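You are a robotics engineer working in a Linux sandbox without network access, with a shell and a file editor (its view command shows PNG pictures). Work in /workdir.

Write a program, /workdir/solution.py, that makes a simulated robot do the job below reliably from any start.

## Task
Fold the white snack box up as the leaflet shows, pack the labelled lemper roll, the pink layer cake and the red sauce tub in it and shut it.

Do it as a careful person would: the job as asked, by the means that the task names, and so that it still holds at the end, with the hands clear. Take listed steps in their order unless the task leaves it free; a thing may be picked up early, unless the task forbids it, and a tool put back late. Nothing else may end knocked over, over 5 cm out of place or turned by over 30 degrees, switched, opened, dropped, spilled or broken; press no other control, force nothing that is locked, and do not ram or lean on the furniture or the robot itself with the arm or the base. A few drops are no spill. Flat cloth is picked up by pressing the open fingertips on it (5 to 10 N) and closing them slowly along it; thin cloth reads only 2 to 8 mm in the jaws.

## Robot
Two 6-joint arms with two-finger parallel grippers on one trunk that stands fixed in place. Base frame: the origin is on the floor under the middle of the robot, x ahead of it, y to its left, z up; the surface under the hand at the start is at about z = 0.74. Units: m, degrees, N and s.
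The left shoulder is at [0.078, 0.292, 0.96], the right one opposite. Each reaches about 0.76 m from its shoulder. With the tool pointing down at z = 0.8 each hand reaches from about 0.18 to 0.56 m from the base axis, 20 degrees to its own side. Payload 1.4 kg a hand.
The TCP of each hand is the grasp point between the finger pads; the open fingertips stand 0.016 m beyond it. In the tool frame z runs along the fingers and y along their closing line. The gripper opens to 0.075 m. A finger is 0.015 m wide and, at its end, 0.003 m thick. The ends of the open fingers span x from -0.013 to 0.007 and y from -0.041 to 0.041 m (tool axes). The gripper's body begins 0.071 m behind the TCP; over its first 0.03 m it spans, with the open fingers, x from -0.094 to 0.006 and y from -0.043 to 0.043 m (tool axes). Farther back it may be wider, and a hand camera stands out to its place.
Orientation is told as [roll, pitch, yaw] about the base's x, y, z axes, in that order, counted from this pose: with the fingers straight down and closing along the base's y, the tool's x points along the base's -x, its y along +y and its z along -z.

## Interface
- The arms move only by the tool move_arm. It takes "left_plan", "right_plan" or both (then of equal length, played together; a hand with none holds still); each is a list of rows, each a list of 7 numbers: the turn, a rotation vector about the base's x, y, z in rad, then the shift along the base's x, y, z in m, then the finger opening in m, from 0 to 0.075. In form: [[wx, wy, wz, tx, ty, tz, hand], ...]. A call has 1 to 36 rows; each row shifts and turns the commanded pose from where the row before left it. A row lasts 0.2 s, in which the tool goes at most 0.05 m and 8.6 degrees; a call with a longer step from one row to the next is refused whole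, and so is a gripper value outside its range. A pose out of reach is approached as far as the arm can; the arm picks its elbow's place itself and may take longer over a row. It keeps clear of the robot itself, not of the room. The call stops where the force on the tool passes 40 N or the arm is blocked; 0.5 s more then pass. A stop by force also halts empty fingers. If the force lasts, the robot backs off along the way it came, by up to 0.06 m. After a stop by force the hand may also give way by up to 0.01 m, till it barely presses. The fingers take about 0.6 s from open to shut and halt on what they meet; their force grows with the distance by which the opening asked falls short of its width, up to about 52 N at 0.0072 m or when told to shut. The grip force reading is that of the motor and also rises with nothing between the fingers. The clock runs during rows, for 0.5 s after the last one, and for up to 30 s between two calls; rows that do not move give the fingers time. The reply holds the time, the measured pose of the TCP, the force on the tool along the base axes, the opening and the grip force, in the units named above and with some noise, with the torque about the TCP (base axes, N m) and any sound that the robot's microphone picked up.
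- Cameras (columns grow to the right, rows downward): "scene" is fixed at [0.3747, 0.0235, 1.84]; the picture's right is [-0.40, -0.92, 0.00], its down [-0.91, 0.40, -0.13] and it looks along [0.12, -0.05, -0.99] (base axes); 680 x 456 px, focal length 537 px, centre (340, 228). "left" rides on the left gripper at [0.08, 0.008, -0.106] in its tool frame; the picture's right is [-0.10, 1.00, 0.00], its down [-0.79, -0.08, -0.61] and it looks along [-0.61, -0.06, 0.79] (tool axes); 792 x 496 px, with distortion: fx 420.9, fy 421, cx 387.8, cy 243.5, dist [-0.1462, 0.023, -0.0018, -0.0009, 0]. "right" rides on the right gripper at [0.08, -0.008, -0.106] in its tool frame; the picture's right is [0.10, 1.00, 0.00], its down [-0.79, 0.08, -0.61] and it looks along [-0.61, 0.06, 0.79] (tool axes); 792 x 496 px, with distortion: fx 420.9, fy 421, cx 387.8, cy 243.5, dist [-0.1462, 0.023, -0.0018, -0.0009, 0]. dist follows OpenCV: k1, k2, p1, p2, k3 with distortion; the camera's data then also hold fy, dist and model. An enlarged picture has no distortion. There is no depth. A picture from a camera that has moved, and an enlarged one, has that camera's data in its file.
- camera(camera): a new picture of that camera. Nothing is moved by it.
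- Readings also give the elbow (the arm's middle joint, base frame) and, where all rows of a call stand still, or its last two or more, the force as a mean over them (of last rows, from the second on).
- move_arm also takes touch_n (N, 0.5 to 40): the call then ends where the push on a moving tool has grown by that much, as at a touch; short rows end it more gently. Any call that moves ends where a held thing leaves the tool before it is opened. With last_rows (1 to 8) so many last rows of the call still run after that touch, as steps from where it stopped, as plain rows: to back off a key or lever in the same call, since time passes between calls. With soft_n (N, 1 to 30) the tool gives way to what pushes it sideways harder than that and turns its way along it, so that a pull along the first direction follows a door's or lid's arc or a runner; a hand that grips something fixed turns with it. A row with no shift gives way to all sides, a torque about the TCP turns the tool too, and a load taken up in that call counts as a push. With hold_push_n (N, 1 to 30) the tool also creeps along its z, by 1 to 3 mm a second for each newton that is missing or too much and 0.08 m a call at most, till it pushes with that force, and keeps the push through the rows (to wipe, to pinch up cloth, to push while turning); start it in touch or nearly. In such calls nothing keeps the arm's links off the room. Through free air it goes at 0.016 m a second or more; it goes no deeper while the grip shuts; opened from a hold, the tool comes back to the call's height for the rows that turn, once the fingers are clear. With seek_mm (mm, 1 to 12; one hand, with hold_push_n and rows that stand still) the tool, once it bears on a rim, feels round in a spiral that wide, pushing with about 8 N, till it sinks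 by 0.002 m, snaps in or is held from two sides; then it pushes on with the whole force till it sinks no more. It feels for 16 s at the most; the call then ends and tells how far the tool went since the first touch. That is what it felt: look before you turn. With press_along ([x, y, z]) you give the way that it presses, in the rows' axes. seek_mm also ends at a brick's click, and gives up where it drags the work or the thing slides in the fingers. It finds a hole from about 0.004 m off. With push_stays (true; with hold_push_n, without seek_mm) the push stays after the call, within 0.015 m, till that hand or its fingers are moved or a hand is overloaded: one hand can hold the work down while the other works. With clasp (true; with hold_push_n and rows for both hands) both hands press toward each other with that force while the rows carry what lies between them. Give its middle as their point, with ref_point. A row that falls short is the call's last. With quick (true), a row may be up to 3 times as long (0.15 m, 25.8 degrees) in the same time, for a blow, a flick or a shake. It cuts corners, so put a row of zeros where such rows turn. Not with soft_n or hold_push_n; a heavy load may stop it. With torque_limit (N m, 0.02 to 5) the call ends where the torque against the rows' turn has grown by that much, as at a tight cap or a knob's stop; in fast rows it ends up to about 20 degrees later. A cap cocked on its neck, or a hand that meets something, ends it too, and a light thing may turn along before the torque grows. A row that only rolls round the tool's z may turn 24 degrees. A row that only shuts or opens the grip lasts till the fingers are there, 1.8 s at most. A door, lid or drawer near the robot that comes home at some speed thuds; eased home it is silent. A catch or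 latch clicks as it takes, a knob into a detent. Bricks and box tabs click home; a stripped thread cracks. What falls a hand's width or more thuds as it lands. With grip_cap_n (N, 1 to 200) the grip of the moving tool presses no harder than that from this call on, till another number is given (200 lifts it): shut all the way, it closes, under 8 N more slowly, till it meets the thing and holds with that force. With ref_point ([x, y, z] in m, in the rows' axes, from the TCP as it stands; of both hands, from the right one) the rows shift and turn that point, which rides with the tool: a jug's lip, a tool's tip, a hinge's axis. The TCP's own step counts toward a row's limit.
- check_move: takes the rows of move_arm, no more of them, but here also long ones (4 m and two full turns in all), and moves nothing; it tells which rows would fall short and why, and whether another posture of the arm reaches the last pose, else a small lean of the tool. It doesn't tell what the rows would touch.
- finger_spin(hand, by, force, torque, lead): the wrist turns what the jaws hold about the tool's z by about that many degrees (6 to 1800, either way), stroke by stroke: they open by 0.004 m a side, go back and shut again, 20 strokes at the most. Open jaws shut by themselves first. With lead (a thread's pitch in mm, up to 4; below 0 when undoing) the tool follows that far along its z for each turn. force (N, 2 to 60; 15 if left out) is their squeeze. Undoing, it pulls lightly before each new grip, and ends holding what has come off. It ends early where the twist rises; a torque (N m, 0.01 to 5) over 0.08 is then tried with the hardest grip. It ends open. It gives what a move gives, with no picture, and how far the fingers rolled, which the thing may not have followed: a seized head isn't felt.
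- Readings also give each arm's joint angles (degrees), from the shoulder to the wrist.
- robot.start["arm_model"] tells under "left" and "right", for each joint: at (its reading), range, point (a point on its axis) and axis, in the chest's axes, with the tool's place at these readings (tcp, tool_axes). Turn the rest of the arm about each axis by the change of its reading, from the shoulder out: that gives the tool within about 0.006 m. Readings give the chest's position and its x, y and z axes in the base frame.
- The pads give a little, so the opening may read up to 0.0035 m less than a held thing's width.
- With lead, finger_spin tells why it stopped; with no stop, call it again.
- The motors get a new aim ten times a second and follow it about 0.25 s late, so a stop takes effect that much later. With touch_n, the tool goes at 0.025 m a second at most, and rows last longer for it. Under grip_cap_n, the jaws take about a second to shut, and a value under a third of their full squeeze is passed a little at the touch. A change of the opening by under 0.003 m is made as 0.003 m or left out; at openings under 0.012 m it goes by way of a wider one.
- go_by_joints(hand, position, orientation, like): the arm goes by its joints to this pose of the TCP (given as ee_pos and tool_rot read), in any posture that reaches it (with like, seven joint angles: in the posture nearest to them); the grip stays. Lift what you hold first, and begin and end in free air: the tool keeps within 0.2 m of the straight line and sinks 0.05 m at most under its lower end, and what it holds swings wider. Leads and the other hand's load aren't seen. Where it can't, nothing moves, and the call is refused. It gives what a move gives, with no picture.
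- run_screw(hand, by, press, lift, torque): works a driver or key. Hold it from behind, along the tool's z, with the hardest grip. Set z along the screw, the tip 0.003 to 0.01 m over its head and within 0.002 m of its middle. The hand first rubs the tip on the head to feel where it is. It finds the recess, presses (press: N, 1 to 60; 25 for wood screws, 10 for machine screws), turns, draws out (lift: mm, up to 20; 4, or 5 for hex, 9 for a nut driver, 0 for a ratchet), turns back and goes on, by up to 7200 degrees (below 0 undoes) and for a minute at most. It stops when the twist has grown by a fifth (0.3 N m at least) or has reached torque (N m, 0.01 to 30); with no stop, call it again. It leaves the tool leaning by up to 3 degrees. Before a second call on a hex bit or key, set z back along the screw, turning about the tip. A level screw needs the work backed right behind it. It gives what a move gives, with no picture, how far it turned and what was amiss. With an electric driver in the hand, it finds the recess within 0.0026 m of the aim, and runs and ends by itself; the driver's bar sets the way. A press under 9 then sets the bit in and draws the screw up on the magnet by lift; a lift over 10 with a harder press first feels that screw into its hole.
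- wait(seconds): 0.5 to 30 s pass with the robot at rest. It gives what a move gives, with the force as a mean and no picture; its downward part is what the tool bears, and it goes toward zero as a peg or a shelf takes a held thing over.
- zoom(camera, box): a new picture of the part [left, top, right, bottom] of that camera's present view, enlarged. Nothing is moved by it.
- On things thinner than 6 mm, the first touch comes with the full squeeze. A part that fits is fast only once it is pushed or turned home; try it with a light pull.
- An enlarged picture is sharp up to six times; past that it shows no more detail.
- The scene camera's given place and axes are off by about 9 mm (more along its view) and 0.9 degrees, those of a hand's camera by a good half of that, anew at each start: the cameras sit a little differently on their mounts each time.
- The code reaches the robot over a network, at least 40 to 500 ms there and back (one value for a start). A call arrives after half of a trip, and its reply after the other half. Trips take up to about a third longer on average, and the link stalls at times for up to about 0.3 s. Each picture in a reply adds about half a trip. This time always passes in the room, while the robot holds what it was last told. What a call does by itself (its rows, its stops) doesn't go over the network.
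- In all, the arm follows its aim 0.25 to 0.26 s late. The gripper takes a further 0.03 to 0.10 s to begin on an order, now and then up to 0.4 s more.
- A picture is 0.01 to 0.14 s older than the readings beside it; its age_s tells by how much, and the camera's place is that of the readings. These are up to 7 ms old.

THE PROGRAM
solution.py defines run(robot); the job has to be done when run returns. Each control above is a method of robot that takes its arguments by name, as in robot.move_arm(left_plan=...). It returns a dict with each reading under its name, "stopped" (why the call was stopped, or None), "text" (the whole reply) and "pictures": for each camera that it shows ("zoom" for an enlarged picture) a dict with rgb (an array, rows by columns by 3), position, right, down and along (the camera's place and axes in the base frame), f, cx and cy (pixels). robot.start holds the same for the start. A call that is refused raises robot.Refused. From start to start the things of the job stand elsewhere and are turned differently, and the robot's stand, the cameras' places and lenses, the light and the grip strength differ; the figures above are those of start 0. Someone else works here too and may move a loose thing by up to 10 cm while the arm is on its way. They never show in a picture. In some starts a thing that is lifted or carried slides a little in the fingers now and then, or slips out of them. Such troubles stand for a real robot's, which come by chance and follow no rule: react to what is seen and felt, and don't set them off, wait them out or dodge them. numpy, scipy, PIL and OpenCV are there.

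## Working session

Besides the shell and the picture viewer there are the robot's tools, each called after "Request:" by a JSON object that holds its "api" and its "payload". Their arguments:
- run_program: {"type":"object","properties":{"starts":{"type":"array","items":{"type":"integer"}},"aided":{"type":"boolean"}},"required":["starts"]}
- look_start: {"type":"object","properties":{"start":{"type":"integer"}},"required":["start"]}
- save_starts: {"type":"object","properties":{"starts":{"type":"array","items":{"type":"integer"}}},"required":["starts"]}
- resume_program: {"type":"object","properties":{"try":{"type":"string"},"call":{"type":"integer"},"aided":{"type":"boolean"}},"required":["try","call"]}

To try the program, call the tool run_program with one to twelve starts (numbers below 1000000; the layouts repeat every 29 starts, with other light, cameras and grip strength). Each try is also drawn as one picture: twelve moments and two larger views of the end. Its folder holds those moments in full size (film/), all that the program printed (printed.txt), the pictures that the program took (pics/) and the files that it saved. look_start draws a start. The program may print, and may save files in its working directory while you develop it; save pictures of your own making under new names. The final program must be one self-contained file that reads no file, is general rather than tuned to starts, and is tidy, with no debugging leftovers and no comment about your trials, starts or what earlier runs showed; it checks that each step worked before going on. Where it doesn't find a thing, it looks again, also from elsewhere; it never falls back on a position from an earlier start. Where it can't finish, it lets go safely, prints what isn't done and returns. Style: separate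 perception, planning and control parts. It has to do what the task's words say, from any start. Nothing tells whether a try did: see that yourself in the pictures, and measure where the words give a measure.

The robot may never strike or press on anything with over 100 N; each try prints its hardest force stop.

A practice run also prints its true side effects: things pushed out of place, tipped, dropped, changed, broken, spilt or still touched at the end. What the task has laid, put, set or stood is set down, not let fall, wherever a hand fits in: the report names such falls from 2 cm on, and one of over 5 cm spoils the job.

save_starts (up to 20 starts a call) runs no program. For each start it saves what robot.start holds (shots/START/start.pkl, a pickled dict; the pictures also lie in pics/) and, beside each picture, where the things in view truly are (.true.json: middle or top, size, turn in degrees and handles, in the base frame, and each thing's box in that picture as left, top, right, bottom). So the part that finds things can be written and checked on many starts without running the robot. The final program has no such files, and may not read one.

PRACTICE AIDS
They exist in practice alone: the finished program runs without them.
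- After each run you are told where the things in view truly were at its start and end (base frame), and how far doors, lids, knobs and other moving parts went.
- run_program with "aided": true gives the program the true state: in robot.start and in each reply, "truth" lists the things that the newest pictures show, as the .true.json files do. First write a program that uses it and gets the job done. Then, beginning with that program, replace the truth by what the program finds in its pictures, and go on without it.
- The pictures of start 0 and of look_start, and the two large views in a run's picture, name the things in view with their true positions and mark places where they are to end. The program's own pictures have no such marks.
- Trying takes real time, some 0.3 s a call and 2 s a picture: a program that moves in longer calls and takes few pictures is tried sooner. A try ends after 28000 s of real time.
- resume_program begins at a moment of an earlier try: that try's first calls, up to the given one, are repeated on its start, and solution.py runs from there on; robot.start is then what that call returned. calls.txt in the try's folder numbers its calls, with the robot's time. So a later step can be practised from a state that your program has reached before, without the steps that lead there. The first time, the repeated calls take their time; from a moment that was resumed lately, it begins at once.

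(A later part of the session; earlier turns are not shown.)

```bash
cd /workdir; cat src/a_math.py src/b_model.py; ls src
```

```text
"""Folds the snack box from its flat blank, packs the lemper roll, the layer cake and the sauce tub, and shuts it.

The parts, in this order: models of the arms, the carton and the snacks; perception, which fits these models to
pictures; planning, which makes strokes of poses and forces; control, which plays them on the soft arms; and the job,
which strings the steps together, checks each one and repeats it after a setback.
"""
import re
from itertools import islice, product

import numpy as np
import cv2
from scipy.spatial import ConvexHull, cKDTree
from scipy.spatial.transform import Rotation

# ----------------------------------------------------------------------------
# Geometry
# ----------------------------------------------------------------------------
MM = 0.001
X, Y, Z = np.eye(3)
HANDS = ('left', 'right')
SIDE = {'left': 1.0, 'right': -1.0}
OTHER = {'left': 'right', 'right': 'left'}
TOOL_DOWN = np.diag([-1.0, 1.0, -1.0])


def vec(*v):
    return np.array(v, float)


def unit(v):
    v = np.asarray(v, float)
    return v / np.linalg.norm(v)


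def level(v):
    return v * vec(1, 1, 0)


def bearing(v):
    return np.degrees(np.arctan2(v[1], v[0]))


def sind(a):
    return np.sin(np.radians(a))


def cosd(a):
    return np.cos(np.radians(a))


def wrap(a, period=360.0):
    return (a + period / 2) % period - period / 2


def exp_rot(w):
    return cv2.Rodrigues(np.asarray(w, float))[0]


def log_rot(R):
    return Rotation.from_matrix(R).as_rotvec()


def turn(axis, degrees):
    return exp_rot(np.asarray(axis, float) * np.radians(degrees))


def rot_x(t):
    c, s = np.cos(t), np.sin(t)
    return np.array([[1.0, 0, 0], [0, c, -s], [0, s, c]])


def rot_y(t):
    c, s = np.cos(t), np.sin(t)
    return np.array([[c, 0, s], [0, 1.0, 0], [-s, 0, c]])


def rot_z(t):
    c, s = np.cos(t), np.sin(t)
    return np.array([[c, -s, 0], [s, c, 0], [0, 0, 1.0]])


def from_rpy(rpy):
    return Rotation.from_euler('xyz', rpy, degrees=True).as_matrix() @ TOOL_DOWN


def to_rpy(R):
    return Rotation.from_matrix(R @ TOOL_DOWN).as_euler('xyz', degrees=True)


def tool_frame(z, x=None, y=None):
    """Tool axes with the fingers along z and the x or y axis as near as may be to the one given."""
    z = unit(z)
    if x is not None:
        x = unit(x - z * np.dot(x, z))
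        return np.column_stack([x, np.cross(z, x), z])
    y = unit(y - z * np.dot(y, z))
    return np.column_stack([np.cross(y, z), y, z])


# ----------------------------------------------------------------------------
# The arms: yaw, shoulder, elbow, wrist pitch, wrist yaw, roll
# ----------------------------------------------------------------------------
UPPER_ARM, FOREARM, FOREARM_BEND, WRIST = 0.264, 0.25224, np.radians(13.76), 0.074
WRIST_TO_TCP = vec(0.0443, 0.0, 0.166)
JOINT_RANGE = np.radians([[-148, 173], [-88, 118], [22, 175], [-88, 88], [2, 178], [-118, 118]])
JOINT_STIFFNESS = vec(80, 80, 80, 10, 10, 10)
JOINT_GIVE = vec(0.0005, 0.0005, 0.0023, 0.009, 0.012, 0.005)
SHOULDER = {hand: vec(0.06, 0.3 * SIDE[hand], 0.96) for hand in HANDS}


def arm_links(hand, q):
    """TCP, tool axes, and a point on and the direction of each joint's axis."""
    s = SIDE[hand]
    p0 = SHOULDER[hand]
    R1 = rot_z(-s * q[0])
    p1 = p0 + 0.02 * R1[:, 0]
    p2 = p1 + UPPER_ARM * (R1 @ rot_y(q[1]))[:, 2]
    p3 = p2 + FOREARM * (R1 @ rot_y(q[1] + q[2] - FOREARM_BEND))[:, 2]
    R4 = R1 @ rot_y(q[1] + q[2] + q[3])
    p4 = p3 + WRIST * R4[:, 2]
    R5 = R4 @ rot_x(-s * (q[4] - np.pi / 2))
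    R = R5 @ rot_z(-s * q[5])
    axes = np.array([-s * Z, R1[:, 1], R1[:, 1], R1[:, 1], -s * R4[:, 0], -s * R5[:, 2]])
    return p4 + R @ WRIST_TO_TCP, R, np.array([p0, p1, p2, p3, p4, p4]), axes


def forward(hand, q):
    return arm_links(hand, q)[:2]


def jacobian(hand, q):
    p, _, points, axes = arm_links(hand, q)
    return np.vstack([np.cross(axes, p - points).T, axes.T])


def inverse(hand, p, R):
    s = SIDE[hand]
    w = p - R @ WRIST_TO_TCP - SHOULDER[hand]
    yaw = np.arctan2(w[1], w[0])
    M = rot_z(-yaw) @ R
    swing = -np.arcsin(np.clip(M[1, 2], -1, 1))
    pitch = np.arctan2(M[0, 2], M[2, 2])
    if pitch < -1.0:
        pitch += 2 * np.pi
    N = rot_x(-swing) @ rot_y(-pitch) @ M
    out = np.hypot(w[0], w[1]) - 0.02 - WRIST * np.sin(pitch)
    up = w[2] - WRIST * np.cos(pitch)
    c = (out ** 2 + up ** 2 - UPPER_ARM ** 2 - FOREARM ** 2) / (2 * UPPER_ARM * FOREARM)
    if abs(c) > 1:
        return None
    bend = np.arccos(c)
    shoulder = np.arctan2(out, up) - np.arctan2(FOREARM * np.sin(bend), UPPER_ARM + FOREARM * c)
    elbow = bend + FOREARM_BEND
    return vec(-s * yaw, shoulder, elbow, pitch - shoulder - elbow, np.pi / 2 - s * swing,
               -s * np.arctan2(N[1, 0], N[0, 0]))


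def joint_margin(q):
    """Degrees left to the nearest joint limit; below zero out of reach."""
    if q is None:
        return -99.0
    return np.degrees(min((q - JOINT_RANGE[:, 0]).min(), (JOINT_RANGE[:, 1] - q).min()))


# ----------------------------------------------------------------------------
# The carton. Its frame: x to the right wall, y to the lid, z up from the table; lengths in mm.
# ----------------------------------------------------------------------------
TABLE = 0.74
HALF_CARD = 1.5


class Panel:
    """One face of the blank: its crease (a point and the direction away from it) and its cut edges."""

    def __init__(self, parent, crease, away, *cuts):
        self.parent = parent
        self.crease = vec(*crease, HALF_CARD)
        self.away = vec(*away, 0)
        self.axis = np.cross(self.away, Z)
        self.cuts = [np.array(c, float) for c in cuts]
        corners = np.vstack(self.cuts).astype(np.float32)
        self.hull = cv2.convexHull(corners, clockwise=False)[:, 0].astype(float)

    def mirrored(self, sx, sy, parent):
        flip = vec(sx, sy)
        cuts = [(c * flip)[::int(sx * sy)] for c in self.cuts]
        return Panel(parent, self.crease[:2] * flip, self.away[:2] * flip, *cuts)


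def arc(cx, cy, r, a0, a1, n):
    return [(cx + r * cosd(a), cy + r * sind(a)) for a in np.linspace(a0, a1, n)]


def carton_panels():
    """All panels, parents first. Cut edges run with the card on their left."""
    slots = [[(x - 2.6, y - 13.1), (x - 2.6, y + 13.1), (x + 2.6, y + 13.1), (x + 2.6, y - 13.1), (x - 2.6, y - 13.1)]
             for x in (-91.3, 91.3) for y in (-32.2, 32.2)]
    corners = [[(98.2 * sx, 61.5 * sy)] for sx in (-1, 1) for sy in (-1, 1)]
    P = {'base': Panel(None, (0, 0), (0, 1), *slots, *corners)}
    P['front'] = Panel('base', (0, -61.5), (0, -1), [(-95, -126), (-11, -126)], arc(0, -126, 11, 180, 0, 7),
                       [(11, -126), (95, -126)], [(95, -61.5)], [(-95, -61.5)])
    P['back'] = Panel('base', (0, 61.5), (0, 1), [(95, 126.5), (87, 126.5)], [(-87, 126.5), (-95, 126.5)],
                      [(95, 61.5)], [(-95, 61.5)])
    P['lid'] = Panel('back', (0, 126.5), (0, 1), [(87, 126.5)], [(-87, 126.5)], [(87, 239.4), (87, 246), (82, 246)],
                     [(-82, 246), (-87, 246), (-87, 239.4)])
    P['flap'] = Panel('lid', (0, 246), (0, 1), [(82, 246)] + arc(60, 282.5, 22, 0, 90, 5)
                      + arc(-60, 282.5, 22, 90, 180, 5) + [(-82, 246)])
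    ear = Panel(None, (95, 0), (1, 0),
                [(95, 64.8), (147.8, 64.8), (151.7, 68.8), (151.7, 108.3), (127, 122), (95, 124)])
    outer = Panel(None, (98.2, 0), (1, 0), [(98.2, -62.9), (163.3, -62.9), (163.3, -58.6)],
                  [(163.3, 58.6), (163.3, 62.9), (98.2, 62.9)])
    rim = Panel(None, (163.3, 0), (1, 0), [(163.3, -58.6), (170, -58.6)], [(170, 58.6), (163.3, 58.6)])
    tab = [(232, 20.3), (235, 22.3), (235, 42.3), (232, 44.5)]
    inner = Panel(None, (170, 0), (1, 0), [(170, -58.6), (232, -55.7)] + [(x, -y) for x, y in tab[::-1]] + tab
                  + [(232, 55.7), (170, 58.6)])
    wing = Panel(None, (87, 0), (1, 0), [(87, 129.2), (95.3, 130.6), (104.7, 134.6), (114.3, 141.6), (124, 151.7),
                                         (133, 163.2), (142.3, 179.6), (142.3, 219.4), (87, 239.4)])
    for s in (1, -1):
        P['front ear', s] = ear.mirrored(s, -1, 'front')
        P['back ear', s] = ear.mirrored(s, 1, 'back')
        P['outer', s] = outer.mirrored(s, 1, 'base')
        P['rim', s] = rim.mirrored(s, 1, ('outer', s))
        P['inner', s] = inner.mirrored(s, 1, ('rim', s))
        P['wing', s] = wing.mirrored(s, 1, 'lid')
    return P


PANELS = carton_panels()
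NAMES = list(PANELS)
CREASES = NAMES[1:]
LID_CREASES = ('lid', 'flap', ('wing', 1), ('wing', -1))


def creases_above(name):
    return [] if name == 'base' else creases_above(PANELS[name].parent) + [name]


MOVED_BY = np.array([[c in creases_above(n) for c in CREASES] for n in NAMES], float)


class Carton:
    """Where the carton lies, how far each crease is bent (degrees) and which panel is flat on the table."""

    def __init__(self, centre, yaw, bends=None, flat='base'):
        self.centre = vec(centre[0], centre[1], TABLE)
        self.yaw, self.flat = yaw, flat
        self.bends = dict.fromkeys(CREASES, 0.0) if bends is None else dict(bends)

    def bent(self, bends):
        return Carton(self.centre, self.yaw, {**self.bends, **bends}, self.flat)

    def lying_on(self, flat):
        return Carton(self.centre, self.yaw, self.bends, flat)

    def towards(self, other, share):
        bends = {c: v + share * (other.bends[c] - v) for c, v in self.bends.items()}
        return Carton(self.centre + share * (other.centre - self.centre), self.yaw + share * wrap(other.yaw - self.yaw),
                      bends, self.flat)

    def near(self, other, shift, twist):
        return np.linalg.norm(self.centre - other.centre) < shift and abs(wrap(self.yaw - other.yaw)) < twist

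    def walled(self, side):
        """Whether a side wall is finished."""
        return self.bends['outer', side] > 75

    @property
    def axes(self):
        return rot_z(np.radians(self.yaw))

    def at(self, x, y, z=0.0):
        return self.centre + self.axes @ vec(x, y, z) * MM

    def local(self, p):
        return (p - self.centre) @ self.axes / MM

    def frames(self):
        """For each panel (R, t): its point p of the flat blank (mm) is at R p MM + t."""
        F = {'base': (self.axes, self.centre)}
        for name in CREASES:
            panel = PANELS[name]
            R, t = F[panel.parent]
            fold = turn(panel.axis, self.bends[name])
            F[name] = (R @ fold, t + R @ (panel.crease - fold @ panel.crease) * MM)
        tip, origin = self.axes @ F[self.flat][0].T, F[self.flat][1]
        return {name: (tip @ R, self.centre + tip @ (t - origin)) for name, (R, t) in F.items()}

    def on(self, name, x, y, z=HALF_CARD):
        R, t = self.frames()[name]
        return R @ vec(x, y, z) * MM + t

    def normal(self, name):
        """The direction in which a panel's inner face looks."""
        return self.frames()[name][0][:, 2]

    def pieces(self):
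        """The corners of each panel."""
        return [prism(PANELS[name].hull, 0, 2 * HALF_CARD) * MM @ R.T + t for name, (R, t) in self.frames().items()]


def panel_samples(panel, spacing=9.0):
    rim = [a + (b - a) * t for a, b in zip(panel.hull, np.roll(panel.hull, -1, 0))
           for t in np.arange(0, 1, min(1, spacing / 2 / np.linalg.norm(b - a)))]
    low, high = panel.hull.min(0), panel.hull.max(0)
    grid = [(x, y) for x in np.arange(low[0], high[0], 2 * spacing) for y in np.arange(low[1], high[1], 2 * spacing)
            if cv2.pointPolygonTest(panel.hull.astype(np.float32), (x, y), False) > 0]
    flat = np.array(rim + grid)
    return np.column_stack([flat, np.full(len(flat), HALF_CARD)]) * MM


PANEL_SAMPLES = {name: panel_samples(panel) for name, panel in PANELS.items()}


def carton_points(carton, without=()):
    return np.vstack([PANEL_SAMPLES[n] @ R.T + t for n, (R, t) in carton.frames().items() if n not in without])


# ----------------------------------------------------------------------------
# The snacks. A snack's frame has x across it, y along it and z up from its foot; lengths in mm.
# ----------------------------------------------------------------------------
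def prism(outline, *levels):
    return np.array([(x, y, z) for z in levels for x, y in outline], float)


def oblong(width, length):
    return [(sx * width / 2, sy * length / 2) for sx in (-1, 1) for sy in (-1, 1)]


def disc(diameter):
    return arc(0, 0, diameter / 2, 0, 337.5, 16)


class Snack:
    """Shape and colours of a thing to pack, the grip that it bears (N), how far its sides may be pushed in (m),
    and where it stands."""

    def __init__(self, name, body, face, colour, face_colour, squeeze, give=1.0, foot=0 * Z, yaw=0.0):
        self.name, self.body, self.face, self.colour, self.face_colour = name, body, face, colour, face_colour
        self.squeeze, self.give, self.foot, self.yaw = squeeze, give, foot, yaw

    @property
    def size(self):
        return np.ptp(self.body, axis=0) * MM

    @property
    def round(self):
        return abs(self.size[0] - self.size[1]) < MM

    def at(self, foot, yaw):
        return Snack(**{**vars(self), 'foot': np.array(foot, float), 'yaw': yaw})

    def placed(self, points):
        return points * MM @ rot_z(np.radians(self.yaw)).T + self.foot

    def points(self):
        return piece_points([self.placed(self.body)])


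SNACKS = [Snack('lemper roll', np.vstack([prism(oblong(38, 60), 7, 27), prism(oblong(26, 58), 0, 34)]),
                prism(oblong(29, 56), 34), 'green', 'pale', 2.5),
          Snack('layer cake', prism(oblong(32, 60), 0, 22), prism(oblong(32, 60), 22), 'pink', 'pink', 2.0, 0.0015),
          Snack('sauce tub', np.vstack([prism(disc(47), 22, 26), prism(disc(40), 0)]),
                prism(disc(36), 26), 'red', 'pale', 4.5)]


# ----------------------------------------------------------------------------
# The robot's shape, as convex pieces given by their corners
# ----------------------------------------------------------------------------
def cuboid(xs, ys, zs):
    return np.array([(x, y, z) for x in xs for y in ys for z in zs], float)


def piece_points(pieces):
    """Corners of convex pieces and points on the lines between them."""
    return np.vstack([(c[:, None] * t + c[::3] * (1 - t)).reshape(-1, 3) for c in pieces for t in (0.2, 0.5, 0.8)]
                     + pieces)


def rod(a, b, radius):
    axis = unit(b - a)
    u = unit(np.cross(axis, X if abs(axis[0]) < 0.7 else Y))
    ring = np.array([cosd(t) * u + sind(t) * np.cross(axis, u) for t in range(0, 360, 45)]) * radius
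    return np.vstack([a + ring, b + ring])


FINGER_SECTIONS = np.array([[(5, 0, 16), (-8, 0, 15), (6, 3, 15), (-8, 3, 15)],
                            [(11, 0, -58), (11, 22, -58), (-59, 0, -58), (-59, 16, -58)],
                            [(12, 0, -72), (12, 23, -72), (-90, 0, -72), (-90, 16, -72)]], float)
FINGER = [np.vstack(FINGER_SECTIONS[:2]), np.vstack(FINGER_SECTIONS[1:])]
PALM = [cuboid((-94, 6), (-50, 50), (-95, -71)), rod(vec(-44, 0, -90), vec(-44, 0, -140), 34)]
CAMERA_MOUNT = [rod(vec(-20, 0, -125), vec(85, 0, -118), 7), cuboid((72, 106), (-24, 24), (-136, -102))]


def gripper_pieces(opening):
    """The gripper's pieces in the tool frame (m): fingers, palm, camera."""
    fingers = [(piece + vec(0, opening / MM / 2, 0)) * vec(1, s, 1) for piece in FINGER for s in (1, -1)]
    return [piece * MM for piece in fingers + PALM + CAMERA_MOUNT]


def slider_piece(opening, hand):
    """The plate that carries one finger and reaches across the hand camera's view."""
    ends = (vec(-38, 24) + opening / MM / 2) * SIDE[hand]
    return cuboid((-20, 12), ends, (-80, -66)) * MM


def arm_pieces(hand, q):
    """Wrist motor, wrist, forearm and upper arm in the base frame."""
    _, _, joints, axes = arm_links(hand, q)
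    motor = rod(joints[4] - 0.035 * SIDE[hand] * axes[4], joints[4] + 0.098 * SIDE[hand] * axes[4], 0.036)
    return [motor] + [rod(joints[i], joints[i + 1], 0.048) for i in (3, 2, 1)]


def robot_pieces(hand, q, opening):
    p, R = forward(hand, q)
    return [piece @ R.T + p for piece in gripper_pieces(opening)] + arm_pieces(hand, q)
a_math.py
b_model.py
c_vision.py
d_plan.py
e_control.py
f_senses.py
g_job.py
```

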